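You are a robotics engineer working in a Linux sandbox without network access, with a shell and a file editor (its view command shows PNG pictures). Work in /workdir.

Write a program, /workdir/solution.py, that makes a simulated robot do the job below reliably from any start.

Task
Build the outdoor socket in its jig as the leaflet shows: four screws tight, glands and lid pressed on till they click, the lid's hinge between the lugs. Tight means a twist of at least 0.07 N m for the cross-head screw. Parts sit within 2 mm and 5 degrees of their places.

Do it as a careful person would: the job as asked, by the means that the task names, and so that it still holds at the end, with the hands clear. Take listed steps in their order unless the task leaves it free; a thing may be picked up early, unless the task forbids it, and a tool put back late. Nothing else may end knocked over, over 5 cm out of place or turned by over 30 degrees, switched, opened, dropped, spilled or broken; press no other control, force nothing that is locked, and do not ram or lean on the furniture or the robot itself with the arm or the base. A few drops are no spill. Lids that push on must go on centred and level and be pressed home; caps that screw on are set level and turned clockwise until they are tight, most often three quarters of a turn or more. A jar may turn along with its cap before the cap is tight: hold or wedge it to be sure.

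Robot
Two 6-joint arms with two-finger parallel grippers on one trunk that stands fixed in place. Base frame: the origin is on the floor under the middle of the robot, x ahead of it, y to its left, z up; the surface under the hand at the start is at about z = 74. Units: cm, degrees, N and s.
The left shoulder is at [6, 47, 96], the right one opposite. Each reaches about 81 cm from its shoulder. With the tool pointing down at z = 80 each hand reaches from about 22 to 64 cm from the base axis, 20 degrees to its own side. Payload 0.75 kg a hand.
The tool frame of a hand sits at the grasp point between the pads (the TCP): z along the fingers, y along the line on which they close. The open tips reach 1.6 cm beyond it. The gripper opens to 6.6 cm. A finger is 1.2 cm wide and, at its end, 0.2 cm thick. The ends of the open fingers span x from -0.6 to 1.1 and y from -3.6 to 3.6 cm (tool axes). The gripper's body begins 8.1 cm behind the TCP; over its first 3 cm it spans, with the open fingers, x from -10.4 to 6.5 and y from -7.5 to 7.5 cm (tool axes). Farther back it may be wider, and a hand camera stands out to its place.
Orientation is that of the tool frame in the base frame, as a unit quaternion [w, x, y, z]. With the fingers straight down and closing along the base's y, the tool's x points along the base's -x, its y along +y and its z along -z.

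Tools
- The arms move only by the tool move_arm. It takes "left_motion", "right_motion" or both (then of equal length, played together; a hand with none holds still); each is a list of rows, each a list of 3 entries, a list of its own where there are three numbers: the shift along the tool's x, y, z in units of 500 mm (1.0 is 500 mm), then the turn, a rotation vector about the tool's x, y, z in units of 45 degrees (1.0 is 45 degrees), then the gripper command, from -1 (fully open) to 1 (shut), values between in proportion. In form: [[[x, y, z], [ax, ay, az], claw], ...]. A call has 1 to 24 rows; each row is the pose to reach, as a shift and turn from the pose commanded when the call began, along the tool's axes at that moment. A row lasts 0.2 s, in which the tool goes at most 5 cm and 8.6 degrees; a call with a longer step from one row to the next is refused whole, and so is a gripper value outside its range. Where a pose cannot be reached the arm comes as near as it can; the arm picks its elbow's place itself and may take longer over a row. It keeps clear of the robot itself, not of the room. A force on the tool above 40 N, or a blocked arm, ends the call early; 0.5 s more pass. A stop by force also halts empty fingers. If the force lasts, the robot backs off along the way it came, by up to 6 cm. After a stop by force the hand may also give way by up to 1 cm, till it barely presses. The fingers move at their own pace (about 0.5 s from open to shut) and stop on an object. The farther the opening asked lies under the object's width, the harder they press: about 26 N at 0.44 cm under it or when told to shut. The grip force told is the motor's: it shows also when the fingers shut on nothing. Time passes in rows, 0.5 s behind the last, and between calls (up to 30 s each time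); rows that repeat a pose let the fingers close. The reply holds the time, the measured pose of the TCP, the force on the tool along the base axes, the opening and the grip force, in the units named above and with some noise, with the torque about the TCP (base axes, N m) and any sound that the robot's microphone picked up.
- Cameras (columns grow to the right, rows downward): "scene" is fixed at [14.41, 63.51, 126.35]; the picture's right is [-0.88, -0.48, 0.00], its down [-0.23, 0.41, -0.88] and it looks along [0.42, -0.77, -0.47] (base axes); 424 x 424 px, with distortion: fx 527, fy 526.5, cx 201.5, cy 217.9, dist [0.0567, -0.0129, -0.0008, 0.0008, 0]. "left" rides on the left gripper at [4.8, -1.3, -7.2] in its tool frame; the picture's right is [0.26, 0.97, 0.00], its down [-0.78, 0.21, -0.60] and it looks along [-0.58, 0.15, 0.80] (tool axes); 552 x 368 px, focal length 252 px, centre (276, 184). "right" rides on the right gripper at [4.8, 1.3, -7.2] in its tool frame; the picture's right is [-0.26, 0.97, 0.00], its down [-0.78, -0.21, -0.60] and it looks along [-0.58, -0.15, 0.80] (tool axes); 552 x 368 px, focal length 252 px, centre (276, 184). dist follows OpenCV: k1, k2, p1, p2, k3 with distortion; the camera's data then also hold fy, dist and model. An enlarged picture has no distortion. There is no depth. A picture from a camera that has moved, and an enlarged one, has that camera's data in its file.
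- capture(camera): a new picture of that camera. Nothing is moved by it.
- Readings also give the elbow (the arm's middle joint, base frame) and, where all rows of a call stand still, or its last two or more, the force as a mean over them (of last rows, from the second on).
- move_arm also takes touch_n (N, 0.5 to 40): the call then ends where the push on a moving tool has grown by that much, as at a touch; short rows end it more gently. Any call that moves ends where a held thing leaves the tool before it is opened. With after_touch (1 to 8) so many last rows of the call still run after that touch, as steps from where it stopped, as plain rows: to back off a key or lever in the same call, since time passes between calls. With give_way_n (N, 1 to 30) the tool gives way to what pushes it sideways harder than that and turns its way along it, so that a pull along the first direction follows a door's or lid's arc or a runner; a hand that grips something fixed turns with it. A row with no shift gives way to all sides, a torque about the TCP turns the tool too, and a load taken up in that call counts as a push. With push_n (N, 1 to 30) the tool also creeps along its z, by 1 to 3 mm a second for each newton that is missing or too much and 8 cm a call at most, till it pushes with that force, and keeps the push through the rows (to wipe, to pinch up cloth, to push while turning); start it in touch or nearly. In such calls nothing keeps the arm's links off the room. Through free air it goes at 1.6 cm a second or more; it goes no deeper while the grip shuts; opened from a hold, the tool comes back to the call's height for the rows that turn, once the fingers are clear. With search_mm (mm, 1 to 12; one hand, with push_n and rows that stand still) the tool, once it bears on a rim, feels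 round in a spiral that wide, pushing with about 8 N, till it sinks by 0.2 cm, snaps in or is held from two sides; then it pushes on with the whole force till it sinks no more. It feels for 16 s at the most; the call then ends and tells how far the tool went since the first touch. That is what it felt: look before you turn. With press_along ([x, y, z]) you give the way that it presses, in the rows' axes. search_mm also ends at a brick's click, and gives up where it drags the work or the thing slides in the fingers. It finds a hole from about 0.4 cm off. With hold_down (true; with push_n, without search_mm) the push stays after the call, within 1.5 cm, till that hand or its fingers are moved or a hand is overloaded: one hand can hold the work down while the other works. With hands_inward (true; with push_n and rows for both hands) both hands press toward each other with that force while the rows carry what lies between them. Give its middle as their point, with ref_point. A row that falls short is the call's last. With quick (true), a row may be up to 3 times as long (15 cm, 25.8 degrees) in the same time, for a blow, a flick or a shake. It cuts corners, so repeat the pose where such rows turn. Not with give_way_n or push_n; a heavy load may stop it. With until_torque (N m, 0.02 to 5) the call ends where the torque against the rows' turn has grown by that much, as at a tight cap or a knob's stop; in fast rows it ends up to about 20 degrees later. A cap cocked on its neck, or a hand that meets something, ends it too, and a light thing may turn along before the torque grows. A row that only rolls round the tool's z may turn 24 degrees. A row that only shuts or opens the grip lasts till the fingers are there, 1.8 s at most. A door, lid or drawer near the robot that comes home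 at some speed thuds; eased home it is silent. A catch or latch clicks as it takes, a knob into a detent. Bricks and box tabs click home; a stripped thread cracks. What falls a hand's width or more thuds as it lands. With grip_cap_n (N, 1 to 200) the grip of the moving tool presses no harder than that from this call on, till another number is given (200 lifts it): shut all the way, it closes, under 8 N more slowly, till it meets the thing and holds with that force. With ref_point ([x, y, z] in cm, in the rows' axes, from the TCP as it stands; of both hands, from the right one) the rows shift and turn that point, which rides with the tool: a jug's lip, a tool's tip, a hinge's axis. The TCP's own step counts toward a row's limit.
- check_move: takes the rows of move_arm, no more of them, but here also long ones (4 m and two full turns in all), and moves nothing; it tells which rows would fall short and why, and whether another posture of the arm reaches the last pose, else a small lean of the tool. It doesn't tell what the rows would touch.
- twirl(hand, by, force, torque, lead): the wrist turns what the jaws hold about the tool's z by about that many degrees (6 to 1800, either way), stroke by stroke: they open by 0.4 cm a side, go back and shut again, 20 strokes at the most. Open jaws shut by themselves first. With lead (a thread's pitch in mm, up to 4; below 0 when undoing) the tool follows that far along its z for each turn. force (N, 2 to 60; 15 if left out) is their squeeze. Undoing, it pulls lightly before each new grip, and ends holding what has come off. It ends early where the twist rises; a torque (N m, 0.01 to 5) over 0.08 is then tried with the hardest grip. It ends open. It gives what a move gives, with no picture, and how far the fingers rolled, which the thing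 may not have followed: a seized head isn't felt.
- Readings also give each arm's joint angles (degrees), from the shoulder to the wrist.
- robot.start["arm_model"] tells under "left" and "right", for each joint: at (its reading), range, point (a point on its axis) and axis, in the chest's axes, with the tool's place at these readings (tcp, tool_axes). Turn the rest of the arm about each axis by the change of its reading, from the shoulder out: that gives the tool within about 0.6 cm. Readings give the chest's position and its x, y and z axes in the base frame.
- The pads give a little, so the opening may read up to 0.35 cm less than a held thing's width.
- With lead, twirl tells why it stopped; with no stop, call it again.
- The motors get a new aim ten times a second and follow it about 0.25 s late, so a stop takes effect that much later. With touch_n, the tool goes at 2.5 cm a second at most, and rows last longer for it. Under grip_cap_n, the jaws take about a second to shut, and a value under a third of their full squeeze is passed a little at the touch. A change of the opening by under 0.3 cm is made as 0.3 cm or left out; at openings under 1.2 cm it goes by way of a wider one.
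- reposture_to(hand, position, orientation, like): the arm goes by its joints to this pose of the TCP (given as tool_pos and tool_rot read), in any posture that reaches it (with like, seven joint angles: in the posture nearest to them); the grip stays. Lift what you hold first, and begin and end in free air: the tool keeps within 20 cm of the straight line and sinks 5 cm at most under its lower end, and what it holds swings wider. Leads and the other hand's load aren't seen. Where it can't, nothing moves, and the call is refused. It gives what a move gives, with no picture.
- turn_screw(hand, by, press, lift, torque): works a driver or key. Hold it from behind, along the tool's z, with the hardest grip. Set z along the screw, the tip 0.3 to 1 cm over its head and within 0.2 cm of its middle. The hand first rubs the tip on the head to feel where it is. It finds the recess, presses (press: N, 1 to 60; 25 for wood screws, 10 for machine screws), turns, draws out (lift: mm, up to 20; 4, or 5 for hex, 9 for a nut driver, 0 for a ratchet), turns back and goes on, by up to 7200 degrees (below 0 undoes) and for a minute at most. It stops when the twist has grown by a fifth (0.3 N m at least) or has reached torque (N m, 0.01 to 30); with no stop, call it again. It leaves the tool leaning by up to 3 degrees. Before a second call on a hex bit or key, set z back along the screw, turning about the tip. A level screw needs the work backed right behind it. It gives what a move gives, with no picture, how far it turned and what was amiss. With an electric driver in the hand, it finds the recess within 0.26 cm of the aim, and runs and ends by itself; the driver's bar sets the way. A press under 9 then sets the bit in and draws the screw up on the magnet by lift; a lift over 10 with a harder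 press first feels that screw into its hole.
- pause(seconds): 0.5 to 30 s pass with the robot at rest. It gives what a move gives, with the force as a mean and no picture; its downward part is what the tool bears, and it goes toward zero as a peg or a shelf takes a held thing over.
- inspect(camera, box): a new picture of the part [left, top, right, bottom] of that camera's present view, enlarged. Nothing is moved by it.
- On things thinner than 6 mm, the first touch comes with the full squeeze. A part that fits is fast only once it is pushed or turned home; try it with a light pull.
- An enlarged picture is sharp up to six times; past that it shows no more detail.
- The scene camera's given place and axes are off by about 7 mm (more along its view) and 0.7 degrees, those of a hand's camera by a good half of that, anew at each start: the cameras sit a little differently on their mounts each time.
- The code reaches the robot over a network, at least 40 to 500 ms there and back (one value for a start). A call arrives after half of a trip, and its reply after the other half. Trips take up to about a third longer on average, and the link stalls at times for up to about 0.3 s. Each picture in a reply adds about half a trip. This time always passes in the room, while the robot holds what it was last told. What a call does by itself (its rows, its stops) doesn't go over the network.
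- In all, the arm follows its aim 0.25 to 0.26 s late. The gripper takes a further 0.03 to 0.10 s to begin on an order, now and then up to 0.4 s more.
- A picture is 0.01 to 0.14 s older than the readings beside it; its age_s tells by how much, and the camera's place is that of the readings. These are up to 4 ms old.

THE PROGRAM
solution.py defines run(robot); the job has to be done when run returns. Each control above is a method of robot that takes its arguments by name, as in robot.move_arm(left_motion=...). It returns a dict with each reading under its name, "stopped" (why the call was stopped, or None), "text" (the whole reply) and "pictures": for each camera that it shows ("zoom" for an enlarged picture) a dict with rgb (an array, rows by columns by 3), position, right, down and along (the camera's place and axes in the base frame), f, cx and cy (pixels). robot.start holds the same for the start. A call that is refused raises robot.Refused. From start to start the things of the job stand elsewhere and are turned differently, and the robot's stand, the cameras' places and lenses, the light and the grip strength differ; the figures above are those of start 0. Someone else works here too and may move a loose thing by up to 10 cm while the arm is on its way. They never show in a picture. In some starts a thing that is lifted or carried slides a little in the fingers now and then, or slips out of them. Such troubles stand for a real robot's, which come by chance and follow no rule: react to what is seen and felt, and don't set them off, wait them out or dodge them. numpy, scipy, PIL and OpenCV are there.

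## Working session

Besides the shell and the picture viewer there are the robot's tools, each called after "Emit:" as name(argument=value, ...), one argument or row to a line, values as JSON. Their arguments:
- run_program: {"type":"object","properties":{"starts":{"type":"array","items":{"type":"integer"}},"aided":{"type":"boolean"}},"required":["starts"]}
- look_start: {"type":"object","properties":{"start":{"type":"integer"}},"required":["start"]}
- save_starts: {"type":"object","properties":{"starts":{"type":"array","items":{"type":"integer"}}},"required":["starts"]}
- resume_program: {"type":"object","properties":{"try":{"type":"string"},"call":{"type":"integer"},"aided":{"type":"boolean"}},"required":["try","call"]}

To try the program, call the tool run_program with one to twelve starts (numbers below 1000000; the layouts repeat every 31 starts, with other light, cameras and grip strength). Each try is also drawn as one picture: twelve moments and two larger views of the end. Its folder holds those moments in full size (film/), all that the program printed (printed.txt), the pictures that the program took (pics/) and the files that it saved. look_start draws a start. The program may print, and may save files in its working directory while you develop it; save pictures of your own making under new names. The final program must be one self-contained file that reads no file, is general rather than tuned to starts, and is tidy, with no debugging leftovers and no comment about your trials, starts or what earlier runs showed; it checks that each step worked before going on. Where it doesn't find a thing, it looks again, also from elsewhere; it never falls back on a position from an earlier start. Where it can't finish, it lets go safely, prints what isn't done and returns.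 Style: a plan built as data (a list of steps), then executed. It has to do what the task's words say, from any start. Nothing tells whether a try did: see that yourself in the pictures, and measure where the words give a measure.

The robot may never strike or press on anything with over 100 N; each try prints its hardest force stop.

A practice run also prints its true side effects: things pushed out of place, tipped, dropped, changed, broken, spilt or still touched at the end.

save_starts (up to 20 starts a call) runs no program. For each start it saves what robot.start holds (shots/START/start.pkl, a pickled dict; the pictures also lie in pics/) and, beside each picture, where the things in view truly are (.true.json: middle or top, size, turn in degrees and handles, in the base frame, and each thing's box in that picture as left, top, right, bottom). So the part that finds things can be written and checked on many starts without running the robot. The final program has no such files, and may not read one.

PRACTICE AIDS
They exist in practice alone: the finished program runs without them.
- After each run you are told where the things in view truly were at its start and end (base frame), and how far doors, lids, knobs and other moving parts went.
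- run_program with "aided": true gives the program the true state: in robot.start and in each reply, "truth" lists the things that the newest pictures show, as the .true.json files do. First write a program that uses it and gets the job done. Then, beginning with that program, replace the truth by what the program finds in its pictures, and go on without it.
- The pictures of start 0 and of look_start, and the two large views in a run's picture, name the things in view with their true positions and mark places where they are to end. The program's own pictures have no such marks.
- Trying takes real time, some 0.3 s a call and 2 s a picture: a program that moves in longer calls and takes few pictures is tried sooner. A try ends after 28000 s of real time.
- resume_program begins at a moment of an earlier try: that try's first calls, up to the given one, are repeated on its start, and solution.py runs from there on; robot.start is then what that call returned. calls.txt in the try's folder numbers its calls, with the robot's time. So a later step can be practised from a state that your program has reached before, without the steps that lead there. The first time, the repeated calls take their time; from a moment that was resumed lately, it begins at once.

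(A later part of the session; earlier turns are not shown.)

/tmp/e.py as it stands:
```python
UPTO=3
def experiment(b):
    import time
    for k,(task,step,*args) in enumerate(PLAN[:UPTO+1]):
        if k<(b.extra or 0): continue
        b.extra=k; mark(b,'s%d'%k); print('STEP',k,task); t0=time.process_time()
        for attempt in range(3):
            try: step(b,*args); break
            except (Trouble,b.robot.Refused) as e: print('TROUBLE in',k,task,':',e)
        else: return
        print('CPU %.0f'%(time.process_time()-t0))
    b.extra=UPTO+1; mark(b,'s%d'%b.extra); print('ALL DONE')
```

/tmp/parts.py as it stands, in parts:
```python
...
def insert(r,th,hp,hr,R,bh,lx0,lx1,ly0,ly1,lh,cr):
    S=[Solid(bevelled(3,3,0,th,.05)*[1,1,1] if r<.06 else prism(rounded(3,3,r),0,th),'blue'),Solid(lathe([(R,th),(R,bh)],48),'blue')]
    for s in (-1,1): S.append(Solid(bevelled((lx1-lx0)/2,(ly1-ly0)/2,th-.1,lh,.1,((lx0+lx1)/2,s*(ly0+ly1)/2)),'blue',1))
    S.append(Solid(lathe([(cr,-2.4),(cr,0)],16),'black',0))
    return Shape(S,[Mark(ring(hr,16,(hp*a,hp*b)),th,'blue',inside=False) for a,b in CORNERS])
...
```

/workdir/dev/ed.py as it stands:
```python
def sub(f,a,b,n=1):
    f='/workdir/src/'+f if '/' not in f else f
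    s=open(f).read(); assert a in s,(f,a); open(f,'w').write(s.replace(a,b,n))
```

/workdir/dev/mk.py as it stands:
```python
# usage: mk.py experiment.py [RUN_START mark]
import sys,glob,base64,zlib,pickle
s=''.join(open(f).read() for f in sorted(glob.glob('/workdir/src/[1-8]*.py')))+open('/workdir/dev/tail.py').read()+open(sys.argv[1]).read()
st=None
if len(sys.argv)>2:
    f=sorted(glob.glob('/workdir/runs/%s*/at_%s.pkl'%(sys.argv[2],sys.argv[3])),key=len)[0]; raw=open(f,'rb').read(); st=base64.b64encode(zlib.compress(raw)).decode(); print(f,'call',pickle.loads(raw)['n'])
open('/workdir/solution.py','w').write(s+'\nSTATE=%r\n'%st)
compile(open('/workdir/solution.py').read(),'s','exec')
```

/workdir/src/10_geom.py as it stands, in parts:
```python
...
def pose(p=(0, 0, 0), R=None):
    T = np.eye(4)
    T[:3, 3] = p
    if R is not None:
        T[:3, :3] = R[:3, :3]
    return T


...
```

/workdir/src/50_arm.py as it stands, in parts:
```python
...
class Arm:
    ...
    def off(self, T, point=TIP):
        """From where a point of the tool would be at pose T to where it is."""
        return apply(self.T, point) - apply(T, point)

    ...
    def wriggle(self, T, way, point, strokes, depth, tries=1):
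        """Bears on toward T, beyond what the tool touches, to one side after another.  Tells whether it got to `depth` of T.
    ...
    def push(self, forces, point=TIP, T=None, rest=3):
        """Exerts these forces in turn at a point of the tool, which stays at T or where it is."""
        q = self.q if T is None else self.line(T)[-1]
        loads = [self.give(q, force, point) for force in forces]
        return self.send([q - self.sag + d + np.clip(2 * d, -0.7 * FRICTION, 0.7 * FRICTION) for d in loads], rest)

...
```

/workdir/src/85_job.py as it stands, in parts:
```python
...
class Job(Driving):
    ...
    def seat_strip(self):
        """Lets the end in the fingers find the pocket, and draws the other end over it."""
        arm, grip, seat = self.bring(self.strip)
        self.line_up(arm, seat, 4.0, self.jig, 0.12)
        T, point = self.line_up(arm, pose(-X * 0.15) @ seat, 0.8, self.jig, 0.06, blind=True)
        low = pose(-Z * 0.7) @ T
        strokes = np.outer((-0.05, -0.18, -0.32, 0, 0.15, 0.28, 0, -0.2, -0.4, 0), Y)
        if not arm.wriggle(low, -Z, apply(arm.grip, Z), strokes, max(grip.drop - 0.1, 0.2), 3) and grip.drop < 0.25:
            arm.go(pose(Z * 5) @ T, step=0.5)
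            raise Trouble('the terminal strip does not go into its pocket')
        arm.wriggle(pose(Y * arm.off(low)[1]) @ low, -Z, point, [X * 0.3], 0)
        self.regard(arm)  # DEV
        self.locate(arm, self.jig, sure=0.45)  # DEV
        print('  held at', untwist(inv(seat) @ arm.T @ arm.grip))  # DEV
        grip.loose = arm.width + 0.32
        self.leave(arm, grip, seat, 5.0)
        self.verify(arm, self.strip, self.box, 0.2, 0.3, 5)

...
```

```bash
cd /workdir; ls runs | tail -20; for d in runs/054*; do echo == $d; grep -n -A60 'STEP 3' $d/dev.txt | grep -E 'wriggle|held at|misfit|TROUBLE|plan|line up' | head -24; done
```

```text
051_start21
051_start25
051_start26
051_start29
051_start7
052_start26
053_start0
053_start2
053_start25
053_start3
053_start4
053_start5
053_start6
053_start7
054_start2
054_start25
054_start28
054_start5
054_start6
054_start7
== runs/054_start2
77-[106] plan ('terminal strip', (False,), 'right', 15, array([-1.2 ,  0.  ,  1.17]), 'F', array([50.76, -5.16]), -180, array([ 0.26, -0.  , -0.97]), True)
88-  line up [-0.21 -0.15  2.13] [-0.3  0.5  0. ]
92-  line up [-0.07 -0.04 -0.17] [-0.   0.5 -0. ]
95-  line up [ 0.06 -0.04  3.01] [-0.   0.6 -0. ]
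99-  line up [0.01 0.13 0.18] [ 0.1 -0.3 -0.3]
103-  line up [-0.05 -0.11 -0.12] [ 0.2  0.2 -0.1]
107-  line up [-0.03 -0.06 -0.2 ] [-0.3  0.2  0.2]
108-   wriggle [-0.   -0.05 -0.  ] [0. 0. 0.] [ 0.   -0.11  0.23] [-3.4 -3.9  3.9]
109-   wriggle [-0.   -0.18 -0.  ] [0. 0. 0.] [ 0.16 -0.03  0.2 ] [ 3.5  3.8 -0.6]
110-   wriggle [-0.   -0.18 -0.  ] [-0.16 -0.15  0.  ] [ 0.09 -0.13  0.19] [ 6.   5.4 -1.5]
111-   wriggle [0.3 0.  0. ] [0. 0. 0.] [0.42 0.09 0.35] [-4.  -3.5  0.6]
114-  held at [-0.22  0.02  0.57 -0.41 -1.37  0.04]
119-  misfit terminal strip [-0.25 -0.04  0.29  0.05  9.31  0.11]
120-TROUBLE in 3 lay the terminal strip into its pocket : the terminal strip does not sit right
121-[166] plan None
122-[166] plan None
123-[166] plan None
124-[166] plan None
125-TROUBLE in 3 lay the terminal strip into its pocket : there is no way to bring the terminal strip to its place
126-[166] plan None
127-[166] plan None
128-[166] plan None
129-[166] plan None
130-TROUBLE in 3 lay the terminal strip into its pocket : there is no way to bring the terminal strip to its place
== runs/054_start25
85-[121] plan ('terminal strip', (False,), 'left', 0, array([ 0.  , -0.  ,  1.17]), 'F', array([29.,  3.]), 90, array([ 0.,  0., -1.]), False)
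103-[154] plan ('terminal strip', (False,), 'right', 27, array([ 1.3 , -0.  ,  1.28]), 'n', array([55.92, -4.87]), 0, array([ 0.45, -0.  , -0.89]), True)
115-  line up [-0.31 -0.09  1.76] [-0.4  0.9  1.1]
119-  line up [ 0.04 -0.16 -0.04] [ 0.6 -3.3 -0.5]
123-  line up [0.09 0.22 0.24] [ 0.2 -0.6  0.3]
124-TROUBLE in 3 lay the terminal strip into its pocket : the right arm cannot go straight to where it should
128-TROUBLE in 3 lay the terminal strip into its pocket : the right arm does not reach where it should
132-TROUBLE in 3 lay the terminal strip into its pocket : the right arm does not reach where it should
== runs/054_start28
== runs/054_start5
91-[126] plan ('terminal strip', (False,), 'left', 44, array([0.  , 0.  , 1.17]), 'n', array([32.,  0.]), -90, array([-0.  , -0.69, -0.72]), False)
113-[164] plan ('terminal strip', (False,), 'right', 15, array([-1.2 ,  0.  ,  1.17]), 'F', array([50.64, -4.91]), -180, array([ 0.26, -0.  , -0.97]), True)
126-  line up [-0.33  0.14  2.09] [-0.5  0.4  0.7]
130-  line up [-0.    0.01  0.  ] [ 0.   0.5 -0.3]
133-  line up [ 0.15 -0.    3.18] [-0.1  0.5 -0.3]
137-  line up [ 0.12 -0.01  0.05] [-0.2 -0.1 -0.2]
141-  line up [0.02 0.01 0.03] [ 0.1 -0.1 -0.2]
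142-   wriggle [-0.   -0.05 -0.  ] [0. 0. 0.] [0.11 0.1  0.33] [-0.1  0.7  5.5]
143-   wriggle [-0.   -0.05 -0.  ] [-0.11 -0.15  0.  ] [ 0.06 -0.06  0.33] [3.7 4.5 1. ]
144-   wriggle [-0.   -0.18 -0.  ] [-0.06 -0.08  0.  ] [ 0.06 -0.11  0.32] [-3.2 -3.3  1.2]
145-   wriggle [-0.   -0.18 -0.  ] [-0.12 -0.15  0.  ] [ 0.07 -0.17  0.35] [ 3.6  4.6 -0. ]
146-   wriggle [-0.   -0.32 -0.  ] [-0.06 -0.08  0.  ] [ 0.05 -0.22  0.36] [-3.1 -2.7  1.1]
147-   wriggle [-0.   -0.32 -0.  ] [-0.11 -0.18  0.  ] [ 0.07 -0.2   0.37] [4.8 5.9 0.6]
148-   wriggle [-0.   -0.32 -0.  ] [-0.18 -0.3   0.  ] [-0.02 -0.21  0.39] [ 4.3  6.  -0.6]
149-   wriggle [0. 0. 0.] [-0.08 -0.21  0.  ] [0.08 0.03 0.36] [-2.6 -2.9  1.4]
150-   wriggle [0. 0. 0.] [-0.16 -0.23  0.  ] [ 0.03 -0.11  0.14] [ 4.8  5.  -0.8]
== runs/054_start6
69-[98] plan ('terminal strip', (False,), 'left', 0, array([ 0.  , -0.  ,  1.17]), 'F', array([32., -0.]), -90, array([ 0.,  0., -1.]), False)
88-[130] plan ('terminal strip', (False,), 'right', 15, array([-1.2 ,  0.  ,  1.17]), 'F', array([50.51, -4.63]), -180, array([ 0.26, -0.  , -0.97]), True)
99-  line up [-0.09  0.11  2.41] [-0.2 -0.  -0.2]
103-  line up [ 0.01 -0.03 -0.15] [-0.   0.2  0.1]
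106-  line up [ 0.14 -0.03  3.03] [-0.1  0.2  0.1]
110-  line up [ 0.11 -0.07 -0.28] [-0.4 -0.  -0.3]
114-  line up [ 0.06  0.09 -0.01] [ 0.3 -0.3  0. ]
115-   wriggle [-0.   -0.05 -0.  ] [0. 0. 0.] [0.08 0.06 0.35] [-1.7 -1.4  2.8]
116-   wriggle [-0.   -0.05 -0.  ] [-0.08 -0.11  0.  ] [0.1  0.05 0.36] [3.5 3.2 0.6]
117-   wriggle [-0.   -0.05 -0.  ] [-0.17 -0.21  0.  ] [0.07 0.01 0.32] [ 2.9  3.  -0.9]
118-   wriggle [-0.   -0.18 -0.  ] [-0.12 -0.14  0.  ] [ 0.05 -0.09  0.2 ] [ 3.6  4.7 -0.2]
119-   wriggle [0.3 0.  0. ] [0. 0. 0.] [0.37 0.2  0.32] [-3.9 -3.6  1.8]
122-  held at [-0.17 -0.09  0.5  -0.4  -0.38  0.28]
127-  misfit terminal strip [-0.15 -0.02  0.28  0.23  9.01  0.19]
128-TROUBLE in 3 lay the terminal strip into its pocket : the terminal strip does not sit right
== runs/054_start7
84-[114] plan ('terminal strip', (False,), 'left', 0, array([0. , 0. , 0.6]), 'n', array([29.,  3.]), -75, array([ 0.,  0., -1.]), False)
91-[127] plan ('terminal strip', (False,), 'left', 0, array([0. , 0. , 0.6]), 'F', array([29.,  3.]), -75, array([ 0.,  0., -1.]), False)
107-[152] plan ('terminal strip', (False,), 'right', 15, array([-1.2 ,  0.  ,  1.17]), 'F', array([50.58, -4.11]), -180, array([ 0.26, -0.  , -0.97]), True)
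120-  line up [-0.08 -0.1   2.08] [-0.5  0.6  0.5]
125-  line up [ 0.03 -0.03  0.11] [ 0.2 -0.1 -0.2]
129-  line up [ 0.18 -0.04  3.29] [ 0.2 -0.1 -0.2]
134-  line up [ 0.21 -0.02  0.14] [ 0.1 -0.3 -0.4]
139-  line up [ 0.02 -0.01 -0.04] [ 0.   0.1 -0.1]
140-   wriggle [-0.   -0.05 -0.  ] [0. 0. 0.] [0.08 0.07 0.29] [0.7 0.6 1.5]
141-   wriggle [-0.   -0.05 -0.  ] [-0.08 -0.12  0.  ] [ 0.04 -0.15  0.23] [ 3.6  4.2 -0.5]
142-   wriggle [-0.   -0.05 -0.  ] [-0.12 -0.03  0.  ] [-0.02 -0.05  0.29] [-2.5 -3.5  0.4]
143-   wriggle [-0.   -0.18 -0.  ] [-0.06 -0.01  0.  ] [ 0.11 -0.07  0.15] [1.4 1.7 3. ]
```

```bash
cd /workdir; export OMP_NUM_THREADS=1 OPENBLAS_NUM_THREADS=1; cat dev/part.py; cat dev/t_plan.py; python3 - <<'E'
import sys; sys.path.insert(0,'dev')
from ed import sub
sub('src/85_job.py',"""        arm.wriggle(pose(Y * arm.off(low)[1]) @ low, -Z, point, [X * 0.3], 0)
""","""        arm.wriggle(pose(Y * arm.off(low)[1] - Z * 0.35) @ low, -Z, point, np.outer((0, 0.2, 0.4, 0.55), X), -9)
        arm.push([np.zeros(3)])
""")
sub('src/85_job.py',"pose(-X * 0.15) @ seat, 0.8","pose(-X * 0.2) @ seat, 0.8")
E
(echo UPTO=3; cat dev/part.py) > /tmp/e.py; python3 dev/mk.py /tmp/e.py
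```

```text
def experiment(b):
    import time
    for k,(task,step,*args) in enumerate(PLAN[:UPTO+1]):
        if k<(b.extra or 0): continue
        b.extra=k; mark(b,'s%d'%k); print('STEP',k,task); t0=time.process_time()
        for attempt in range(3):
            try: step(b,*args); break
            except (Trouble,b.robot.Refused) as e: print('TROUBLE in',k,task,':',e)
        else: return
        print('CPU %.0f'%(time.process_time()-t0))
    b.extra=UPTO+1; mark(b,'s%d'%b.extra); print('ALL DONE')
import sys; sys.path.insert(0,'/workdir/dev')
from lib import *
class Rb: pass
N={'stand':'screw stand','electric driver':'electric cross screwdriver','box':'large socket box','insert':'large socket insert','lid':'large socket lid','gasket':'large gasket','terminal strip':'terminal strip'}
J={s:(50.4,-5) for s in range(31)}; J.update({3:(55.4,-10),8:(55.4,-10),9:(50.4,-15),15:(50.4,-15),30:(50.4,-15),11:(50.4,-10),25:(55.4,-5),28:(55.4,-5)})
def world(s):
    rb=Rb(); rb.start=load(s); b=Job(rb); tr={t['name']:t for t in truth(s)}
    b.jig.T=flat(*J[s],PLATE); b.jig.fixed=True
    for t in b.things[1:8]:
        x=tr[N[t.name]]; t.put(flat(*x["centre"][:2],t.height,x['yaw']+90*(t is not b.strip)))
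    return b
def order(b): return (b.box,b.strip,*b.glands,b.gasket,b.insert,*b.screws,b.lid)
def seat(b,p):
    p.T=b.jig.T@p.seat
    for th in b.things: th.hold([h for h in th.holds if th is not p and h[0] is not p])
def upto(s,n):
    b=world(s)
    for p in order(b)[:n]: seat(b,p)
    return b
if __name__=='__main__':
  only=os.environ.get('ONLY','')
  for s in map(int,sys.argv[1:]):
    b=world(s)
    for p in order(b):
        out='%2d %-6s'%(s,p.name[:6] if 'screw' not in p.name else 'scr'+p.name[-1])
        for k in range(4) if any(o in p.name for o in only.split(',')) else ():
            t0=time.time()
            r=b.plan(p)
            if not r:
                out+=' FAIL at %s'%p.T[:2,3].round(0)
                if p.pinches: c=b.clearing(p); out+=' rake to %s %.0fs'%(c.round(0),time.time()-t0); p.T=pose(c,p.T); continue
                break
            arm,g,goal,last=r; out+=' [%.1f]'%b.risk(arm,p,g,p.T,b.placed(p))
            z=(goal@g.T)[:3,2]
            out+=' | %s L%d%s z%.2f d%.1f ->(%.0f %.0f) z%s r%.1f %.0fs'%(arm.side[0],g.lean,('F' if g.flipped else 'n')+'R'*g.rough,apply(g.T,TIP)[2],g.drop,*goal[:2,3],z.round(1),b.risk(arm,p,g,goal,b.placed(p),last),time.time()-t0)
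            p.T=goal
            for th in b.things: th.hold([h for h in th.holds if th is not p and h[0] is not p])
            if last: break
        seat(b,p)
        if len(out)>10: print(out,flush=True)
```

Emit:
run_program(
  starts=[2,5,6,7,12,13],
  aided=true,
)

```text
start 2: the program ran to its end; ended at 420 s after 233 calls; force stops 0; side effects: none; picture: runs/055_start2/film.png
truly, at the start (base frame, cm): large socket box middle [43.6, 9.9, 76.5], turned -98.0 degrees; terminal strip middle [39.0, -14.9, 74.7], turned -84.0 degrees; large gasket middle [42.9, 24.9, 75.4], turned -68.0 degrees; large socket insert middle [62.4, 6.9, 76.2], turned -36.0 degrees; large cable gland middle [47.9, -25.3, 75.5], turned 94.0 degrees; large cable gland middle [48.4, -32.5, 75.5], turned 94.0 degrees; cross-head screw middle [43.6, -23.8, 75.2], turned 94.0 degrees; cross-head screw middle [43.9, -27.4, 75.2], turned 94.0 degrees; cross-head screw middle [44.1, -31.0, 75.2], turned 94.0 degrees; cross-head screw middle [44.4, -34.6, 75.2], turned 94.0 degrees; large socket lid middle [61.5, 18.2, 74.6], turned -36.0 degrees; electric cross screwdriver middle [61.3, -18.0, 89.9], turned -104.0 degrees; cross screwdriver middle [59.5, -26.2, 84.1], turned -104.0 degrees; way bar (green end pushed in: it drives in; red: o middle [60.9, -17.9, 84.8], slid to 0.5 (shut -0.5, open 0.5); gasket rest middle [42.9, 24.9, 74.6], turned -68.0 degrees; screw stand middle [46.2, -29.2, 74.6], turned -86.0 degrees
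truly, at the end (base frame, cm): large socket box middle [50.5, -4.9, 77.9], turned -90.0 degrees; terminal strip middle [50.5, -4.9, 76.4], turned 180.0 degrees; large gasket middle [42.9, 24.9, 75.4], turned -68.0 degrees; large socket insert middle [62.4, 6.9, 76.2], turned -36.0 degrees; large cable gland middle [47.9, -25.3, 75.5], turned 94.0 degrees; large cable gland middle [48.4, -32.5, 75.5], turned 94.0 degrees; large socket lid middle [61.5, 18.2, 74.6], turned -36.0 degrees; way bar (green end pushed in: it drives in; red: o middle [60.9, -17.9, 84.8], slid to 0.5 (shut -0.5, open 0.5); electric cross screwdriver shaft middle [61.4, -18.0, 79.5], turned to -0.0 degrees (shut 0.0, open 360.0); electric cross screwdriver middle [61.3, -18.0, 89.9], turned -104.0 degrees; tool block middle [60.4, -22.2, 77.5], turned -104.0 degrees; cross screwdriver middle [59.5, -26.2, 84.1], turned -104.0 degrees; screw stand middle [46.2, -29.2, 74.6], turned -86.0 degrees; outdoor socket leaflet middle [81.4, 7.1, 87.3], turned -90.0 degrees; gasket rest middle [42.9, 24.9, 74.6], turned -68.0 degrees; spring clip middle [45.4, 43.4, 77.7], turned -90.0 degrees
truly, parts that move: way bar (green end pushed in: it drives in; red: o slides from -5 (shut) to 5 (open) mm: 5 at the start, 5 to 5 on the way, 5 at the end; electric cross screwdriver shaft turns from 0 (shut) to 360 (open) degrees: -0 at the start, -0 to -0 on the way, -0 at the end
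TROUBLE in 3 lay the terminal strip into its pocket : the terminal strip does not go into its pocket
ALL DONE

start 5: the program ran to its end; ended at 333 s after 212 calls; force stops 0; side effects: none; picture: runs/055_start5/film.png
truly, at the start (base frame, cm): large socket box middle [51.6, 8.7, 76.5], turned -56.0 degrees; terminal strip middle [65.2, 6.3, 74.7], turned 146.0 degrees; large gasket middle [43.1, 23.2, 75.4], turned -85.0 degrees; large socket insert middle [49.7, 36.6, 76.2], turned -87.0 degrees; large cable gland middle [46.0, -24.7, 75.5], turned 92.0 degrees; large cable gland middle [46.2, -31.9, 75.5], turned 92.0 degrees; large socket lid middle [57.0, 23.2, 74.6], turned -174.0 degrees; gasket rest middle [43.1, 23.2, 74.6], turned -85.0 degrees; electric cross screwdriver middle [59.8, -24.0, 89.9], turned -89.0 degrees; way bar (green end pushed in: it drives in; red: o middle [59.3, -24.0, 84.8], slid to 0.5 (shut -0.5, open 0.5); screw stand middle [44.1, -28.4, 74.6], turned -88.0 degrees; cross screwdriver middle [60.0, -32.4, 84.1], turned -89.0 degrees; electric cross screwdriver shaft middle [59.9, -24.0, 79.5], turned to -0.0 degrees (shut 0.0, open 360.0); spring clip middle [45.4, 43.4, 77.7], turned -90.0 degrees; tool block middle [60.0, -28.3, 77.5], turned -89.0 degrees
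truly, at the end (base frame, cm): large socket box middle [50.5, -4.9, 77.9], turned -90.0 degrees; terminal strip middle [50.5, -4.9, 76.4], turned 0.0 degrees; large gasket middle [43.1, 23.2, 75.4], turned -85.0 degrees; large socket insert middle [49.7, 36.6, 76.2], turned -87.0 degrees; large cable gland middle [46.0, -24.7, 75.5], turned 92.0 degrees; large cable gland middle [46.2, -31.9, 75.5], turned 92.0 degrees; large socket lid middle [57.0, 23.2, 74.6], turned -174.0 degrees; electric cross screwdriver middle [59.8, -24.0, 89.9], turned -89.0 degrees; tool block middle [60.0, -28.3, 77.5], turned -89.0 degrees; screw stand middle [44.1, -28.4, 74.6], turned -88.0 degrees; outdoor socket leaflet middle [81.7, -6.1, 87.3], turned -90.0 degrees; gasket rest middle [43.1, 23.2, 74.6], turned -85.0 degrees; spring clip middle [45.4, 43.4, 77.7], turned -90.0 degrees; spring clip middle [45.4, 47.8, 77.7], turned -90.0 degrees; pillar thumb nut middle [45.4, 52.2, 76.7], turned 90.0 degrees; peg strip middle [45.4, 50.0, 75.1], turned -90.0 degrees
truly, parts that move: way bar (green end pushed in: it drives in; red: o slides from -5 (shut) to 5 (open) mm: 5 at the start, 5 to 5 on the way, 5 at the end; electric cross screwdriver shaft turns from 0 (shut) to 360 (open) degrees: -0 at the start, -0 to -0 on the way, -0 at the end
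ALL DONE

start 6: the program ran to its end; ended at 383 s after 241 calls; force stops 0; side effects: none; picture: runs/055_start6/film.png
truly, at the start (base frame, cm): large socket box middle [51.3, 11.2, 76.5], turned 176.0 degrees; terminal strip middle [39.4, 8.5, 74.7], turned -20.0 degrees; large gasket middle [35.2, 23.2, 75.4], turned -61.0 degrees; large socket insert middle [62.7, 8.0, 76.2], turned 77.0 degrees; large cable gland middle [40.0, -16.5, 75.5], turned 105.0 degrees; large cable gland middle [41.9, -23.4, 75.5], turned 105.0 degrees; cross-head screw middle [35.5, -15.8, 75.2], turned 105.0 degrees; cross-head screw middle [36.4, -19.3, 75.2], turned 105.0 degrees; cross-head screw middle [37.4, -22.8, 75.2], turned 105.0 degrees; cross-head screw middle [38.3, -26.2, 75.2], turned 105.0 degrees; large socket lid middle [61.5, 21.3, 74.6], turned 141.0 degrees; screw stand middle [39.1, -20.6, 74.6], turned -75.0 degrees; gasket rest middle [35.2, 23.2, 74.6], turned -61.0 degrees; electric cross screwdriver middle [65.1, -25.2, 89.9], turned -120.0 degrees; cross screwdriver middle [61.0, -32.5, 84.1], turned -120.0 degrees; way bar (green end pushed in: it drives in; red: o middle [64.7, -25.0, 84.8], slid to 0.5 (shut -0.5, open 0.5)
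truly, at the end (base frame, cm): large socket box middle [50.5, -4.9, 77.9], turned -90.0 degrees; terminal strip middle [50.4, -4.9, 76.4], turned -180.0 degrees; large gasket middle [35.2, 23.2, 75.4], turned -61.0 degrees; large socket insert middle [62.7, 8.0, 76.2], turned 77.0 degrees; large cable gland middle [40.0, -16.5, 75.5], turned 105.0 degrees; large cable gland middle [41.9, -23.4, 75.5], turned 105.0 degrees; cross-head screw middle [35.5, -15.8, 75.2], turned 105.0 degrees; cross-head screw middle [36.4, -19.3, 75.2], turned 105.0 degrees; cross-head screw middle [37.4, -22.8, 75.2], turned 105.0 degrees; large socket lid middle [61.5, 21.3, 74.6], turned 141.0 degrees; screw stand middle [39.1, -20.6, 74.6], turned -75.0 degrees; electric cross screwdriver middle [65.1, -25.2, 89.9], turned -120.0 degrees; tool block middle [63.1, -28.9, 77.5], turned -120.0 degrees; outdoor socket leaflet middle [79.5, 9.2, 87.3], turned -85.0 degrees; gasket rest middle [35.2, 23.2, 74.6], turned -61.0 degrees; spring clip middle [45.4, 43.4, 77.7], turned -90.0 degrees
truly, parts that move: way bar (green end pushed in: it drives in; red: o slides from -5 (shut) to 5 (open) mm: 5 at the start, 5 to 5 on the way, 5 at the end; electric cross screwdriver shaft turns from 0 (shut) to 360 (open) degrees: -0 at the start, -0 to -0 on the way, -0 at the end
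ALL DONE

start 7: the program ran to its end; ended at 373 s after 232 calls; force stops 0; side effects: none; picture: runs/055_start7/film.png
truly, at the start (base frame, cm): large socket box middle [46.7, 11.4, 76.5], turned -57.0 degrees; terminal strip middle [32.0, 15.6, 74.7], turned -89.0 degrees; large gasket middle [37.9, 23.6, 75.4], turned -89.0 degrees; large socket insert middle [58.7, -6.4, 76.3], turned 58.0 degrees; large cable gland middle [41.8, -17.9, 75.5], turned 60.0 degrees; large cable gland middle [38.2, -24.2, 75.5], turned 60.0 degrees; cross-head screw middle [39.1, -14.3, 75.2], turned 60.0 degrees; cross-head screw middle [37.3, -17.4, 75.2], turned 60.0 degrees; cross-head screw middle [35.5, -20.5, 75.2], turned 60.0 degrees; cross-head screw middle [33.6, -23.6, 75.2], turned 60.0 degrees; large socket lid middle [48.4, 24.6, 74.6], turned -127.0 degrees; screw stand middle [38.2, -20.1, 74.6], turned -120.0 degrees; electric cross screwdriver middle [59.7, -25.3, 89.9], turned -68.0 degrees; way bar (green end pushed in: it drives in; red: o middle [59.3, -25.5, 84.8], slid to 0.5 (shut -0.5, open 0.5); gasket rest middle [37.9, 23.6, 74.6], turned -89.0 degrees; electric cross screwdriver shaft middle [59.7, -25.3, 79.5], turned to -0.0 degrees (shut 0.0, open 360.0)
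truly, at the end (base frame, cm): large socket box middle [50.5, -4.9, 77.9], turned -90.0 degrees; terminal strip middle [50.5, -4.9, 76.4], turned -179.0 degrees; large gasket middle [37.9, 23.6, 75.4], turned -89.0 degrees; large socket insert middle [58.7, -6.4, 76.3], turned 58.0 degrees; large cable gland middle [41.8, -17.9, 75.5], turned 60.0 degrees; large cable gland middle [38.2, -24.2, 75.5], turned 60.0 degrees; cross-head screw middle [39.1, -14.3, 75.2], turned 60.0 degrees; cross-head screw middle [37.3, -17.4, 75.2], turned 60.0 degrees; cross-head screw middle [33.6, -23.6, 75.2], turned 60.0 degrees; large socket lid middle [48.4, 24.6, 74.6], turned -127.0 degrees; screw stand middle [38.2, -20.1, 74.6], turned -120.0 degrees; electric cross screwdriver middle [59.7, -25.3, 89.9], turned -68.0 degrees; tool block middle [61.4, -29.2, 77.5], turned -68.0 degrees; outdoor socket leaflet middle [77.8, 11.8, 87.3], turned -84.0 degrees; gasket rest middle [37.9, 23.6, 74.6], turned -89.0 degrees; spring clip middle [45.4, 43.4, 77.7], turned -90.0 degrees
truly, parts that move: way bar (green end pushed in: it drives in; red: o slides from -5 (shut) to 5 (open) mm: 5 at the start, 5 to 5 on the way, 5 at the end; electric cross screwdriver shaft turns from 0 (shut) to 360 (open) degrees: -0 at the start, -0 to -0 on the way, -0 at the end
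ALL DONE

start 12: the program ran to its end; ended at 499 s after 307 calls; force stops 0; side effects: none; picture: runs/055_start12/film.png
truly, at the start (base frame, cm): large socket box middle [38.4, -6.4, 76.5], turned -95.0 degrees; terminal strip middle [57.0, 5.2, 74.7], turned -121.0 degrees; large gasket middle [36.1, 21.7, 75.4], turned -87.0 degrees; large socket insert middle [38.8, 9.2, 76.2], turned -34.0 degrees; large cable gland middle [50.4, -20.4, 75.5], turned 85.0 degrees; large cable gland middle [49.7, -27.6, 75.5], turned 85.0 degrees; cross-head screw middle [46.4, -18.2, 75.2], turned 85.0 degrees; cross-head screw middle [46.0, -21.8, 75.2], turned 85.0 degrees; cross-head screw middle [45.4, -29.0, 75.2], turned 85.0 degrees; large socket lid middle [48.8, 25.8, 74.6], turned -80.0 degrees; gasket rest middle [36.1, 21.7, 74.6], turned -87.0 degrees; electric cross screwdriver middle [60.2, -22.3, 89.9], turned -96.0 degrees; screw stand middle [48.1, -23.9, 74.6], turned -95.0 degrees; way bar (green end pushed in: it drives in; red: o middle [59.8, -22.3, 84.8], slid to 0.5 (shut -0.5, open 0.5); cross screwdriver middle [59.4, -30.6, 84.1], turned -96.0 degrees; electric cross screwdriver shaft middle [60.3, -22.3, 79.5], turned to -0.0 degrees (shut 0.0, open 360.0)
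truly, at the end (base frame, cm): large socket box middle [50.5, -4.9, 77.9], turned -90.0 degrees; terminal strip middle [50.5, -4.9, 76.4], turned -180.0 degrees; large gasket middle [36.1, 21.7, 75.4], turned -87.0 degrees; large socket insert middle [38.8, 9.2, 76.2], turned -34.0 degrees; large cable gland middle [50.4, -20.4, 75.5], turned 85.0 degrees; large cable gland middle [49.7, -27.6, 75.5], turned 85.0 degrees; cross-head screw middle [46.4, -18.2, 75.2], turned 85.0 degrees; cross-head screw middle [46.0, -21.8, 75.2], turned 85.0 degrees; large socket lid middle [48.8, 25.8, 74.6], turned -80.0 degrees; screw stand middle [48.1, -23.9, 74.6], turned -95.0 degrees; way bar (green end pushed in: it drives in; red: o middle [59.8, -22.3, 84.8], slid to 0.5 (shut -0.5, open 0.5); electric cross screwdriver middle [60.2, -22.3, 89.9], turned -96.0 degrees; tool block middle [59.9, -26.6, 77.5], turned -96.0 degrees; cross screwdriver middle [59.4, -30.6, 84.1], turned -96.0 degrees; gasket rest middle [36.1, 21.7, 74.6], turned -87.0 degrees; outdoor socket leaflet middle [80.9, 7.7, 87.3], turned -92.0 degrees
truly, parts that move: way bar (green end pushed in: it drives in; red: o slides from -5 (shut) to 5 (open) mm: 5 at the start, 5 to 5 on the way, 5 at the end; electric cross screwdriver shaft turns from 0 (shut) to 360 (open) degrees: -0 at the start, -0 to -0 on the way, -0 at the end
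TROUBLE in 3 lay the terminal strip into its pocket : the terminal strip does not go into its pocket
TROUBLE in 3 lay the terminal strip into its pocket : the terminal strip does not go into its pocket
TROUBLE in 3 lay the terminal strip into its pocket : the right arm cannot go straight to where it should

start 13: the program ran to its end; ended at 347 s after 215 calls; force stops 0; side effects: os box is still touched; picture: runs/055_start13/film.png
truly, at the start (base frame, cm): large socket box middle [50.4, 9.2, 76.5], turned -70.0 degrees; terminal strip middle [34.0, 29.6, 74.7], turned -116.0 degrees; large gasket middle [39.8, 19.0, 75.4], turned -82.0 degrees; large socket insert middle [38.8, 6.7, 76.2], turned 143.0 degrees; large cable gland middle [47.0, -19.9, 75.5], turned 86.0 degrees; large cable gland middle [46.5, -27.0, 75.5], turned 86.0 degrees; cross-head screw middle [42.9, -17.8, 75.2], turned 86.0 degrees; cross-head screw middle [42.7, -21.3, 75.2], turned 86.0 degrees; cross-head screw middle [42.4, -24.9, 75.2], turned 86.0 degrees; cross-head screw middle [42.2, -28.5, 75.2], turned 86.0 degrees; large socket lid middle [62.4, 15.6, 74.6], turned 136.0 degrees; screw stand middle [44.7, -23.4, 74.6], turned -94.0 degrees; electric cross screwdriver middle [61.2, -19.1, 89.9], turned -90.0 degrees; gasket rest middle [39.8, 19.0, 74.6], turned -82.0 degrees; way bar (green end pushed in: it drives in; red: o middle [60.7, -19.1, 84.8], slid to 0.5 (shut -0.5, open 0.5); cross screwdriver middle [61.3, -27.4, 84.1], turned -90.0 degrees
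truly, at the end (base frame, cm): large socket box middle [28.1, -29.8, 106.0], turned 110.0 degrees; terminal strip middle [28.6, -29.6, 104.6], turned 19.0 degrees; large gasket middle [39.8, 19.0, 75.4], turned -82.0 degrees; large socket insert middle [38.8, 6.7, 76.2], turned 143.0 degrees; large cable gland middle [47.0, -19.9, 75.5], turned 86.0 degrees; large cable gland middle [46.5, -27.0, 75.5], turned 86.0 degrees; cross-head screw middle [42.9, -17.8, 75.2], turned 86.0 degrees; cross-head screw middle [42.7, -21.3, 75.2], turned 86.0 degrees; large socket lid middle [62.4, 15.6, 74.6], turned 136.0 degrees; electric cross screwdriver middle [61.2, -19.1, 89.9], turned -90.0 degrees; screw stand middle [44.7, -23.4, 74.6], turned -94.0 degrees; gasket rest middle [39.8, 19.0, 74.6], turned -82.0 degrees; tool block middle [61.3, -23.3, 77.5], turned -90.0 degrees; outdoor socket leaflet middle [79.7, 7.2, 87.3], turned -90.0 degrees; terminal cover middle [55.9, 39.5, 75.0], turned -90.0 degrees
truly, parts that move: way bar (green end pushed in: it drives in; red: o slides from -5 (shut) to 5 (open) mm: 5 at the start, 5 to 5 on the way, 5 at the end; electric cross screwdriver shaft turns from 0 (shut) to 360 (open) degrees: -0 at the start, -0 to -0 on the way, -0 at the end
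TROUBLE in 3 lay the terminal strip into its pocket : the terminal strip does not show in its place
TROUBLE in 3 lay the terminal strip into its pocket : there is no way to bring the terminal strip to its place
TROUBLE in 3 lay the terminal strip into its pocket : there is no way to bring the terminal strip to its place
```

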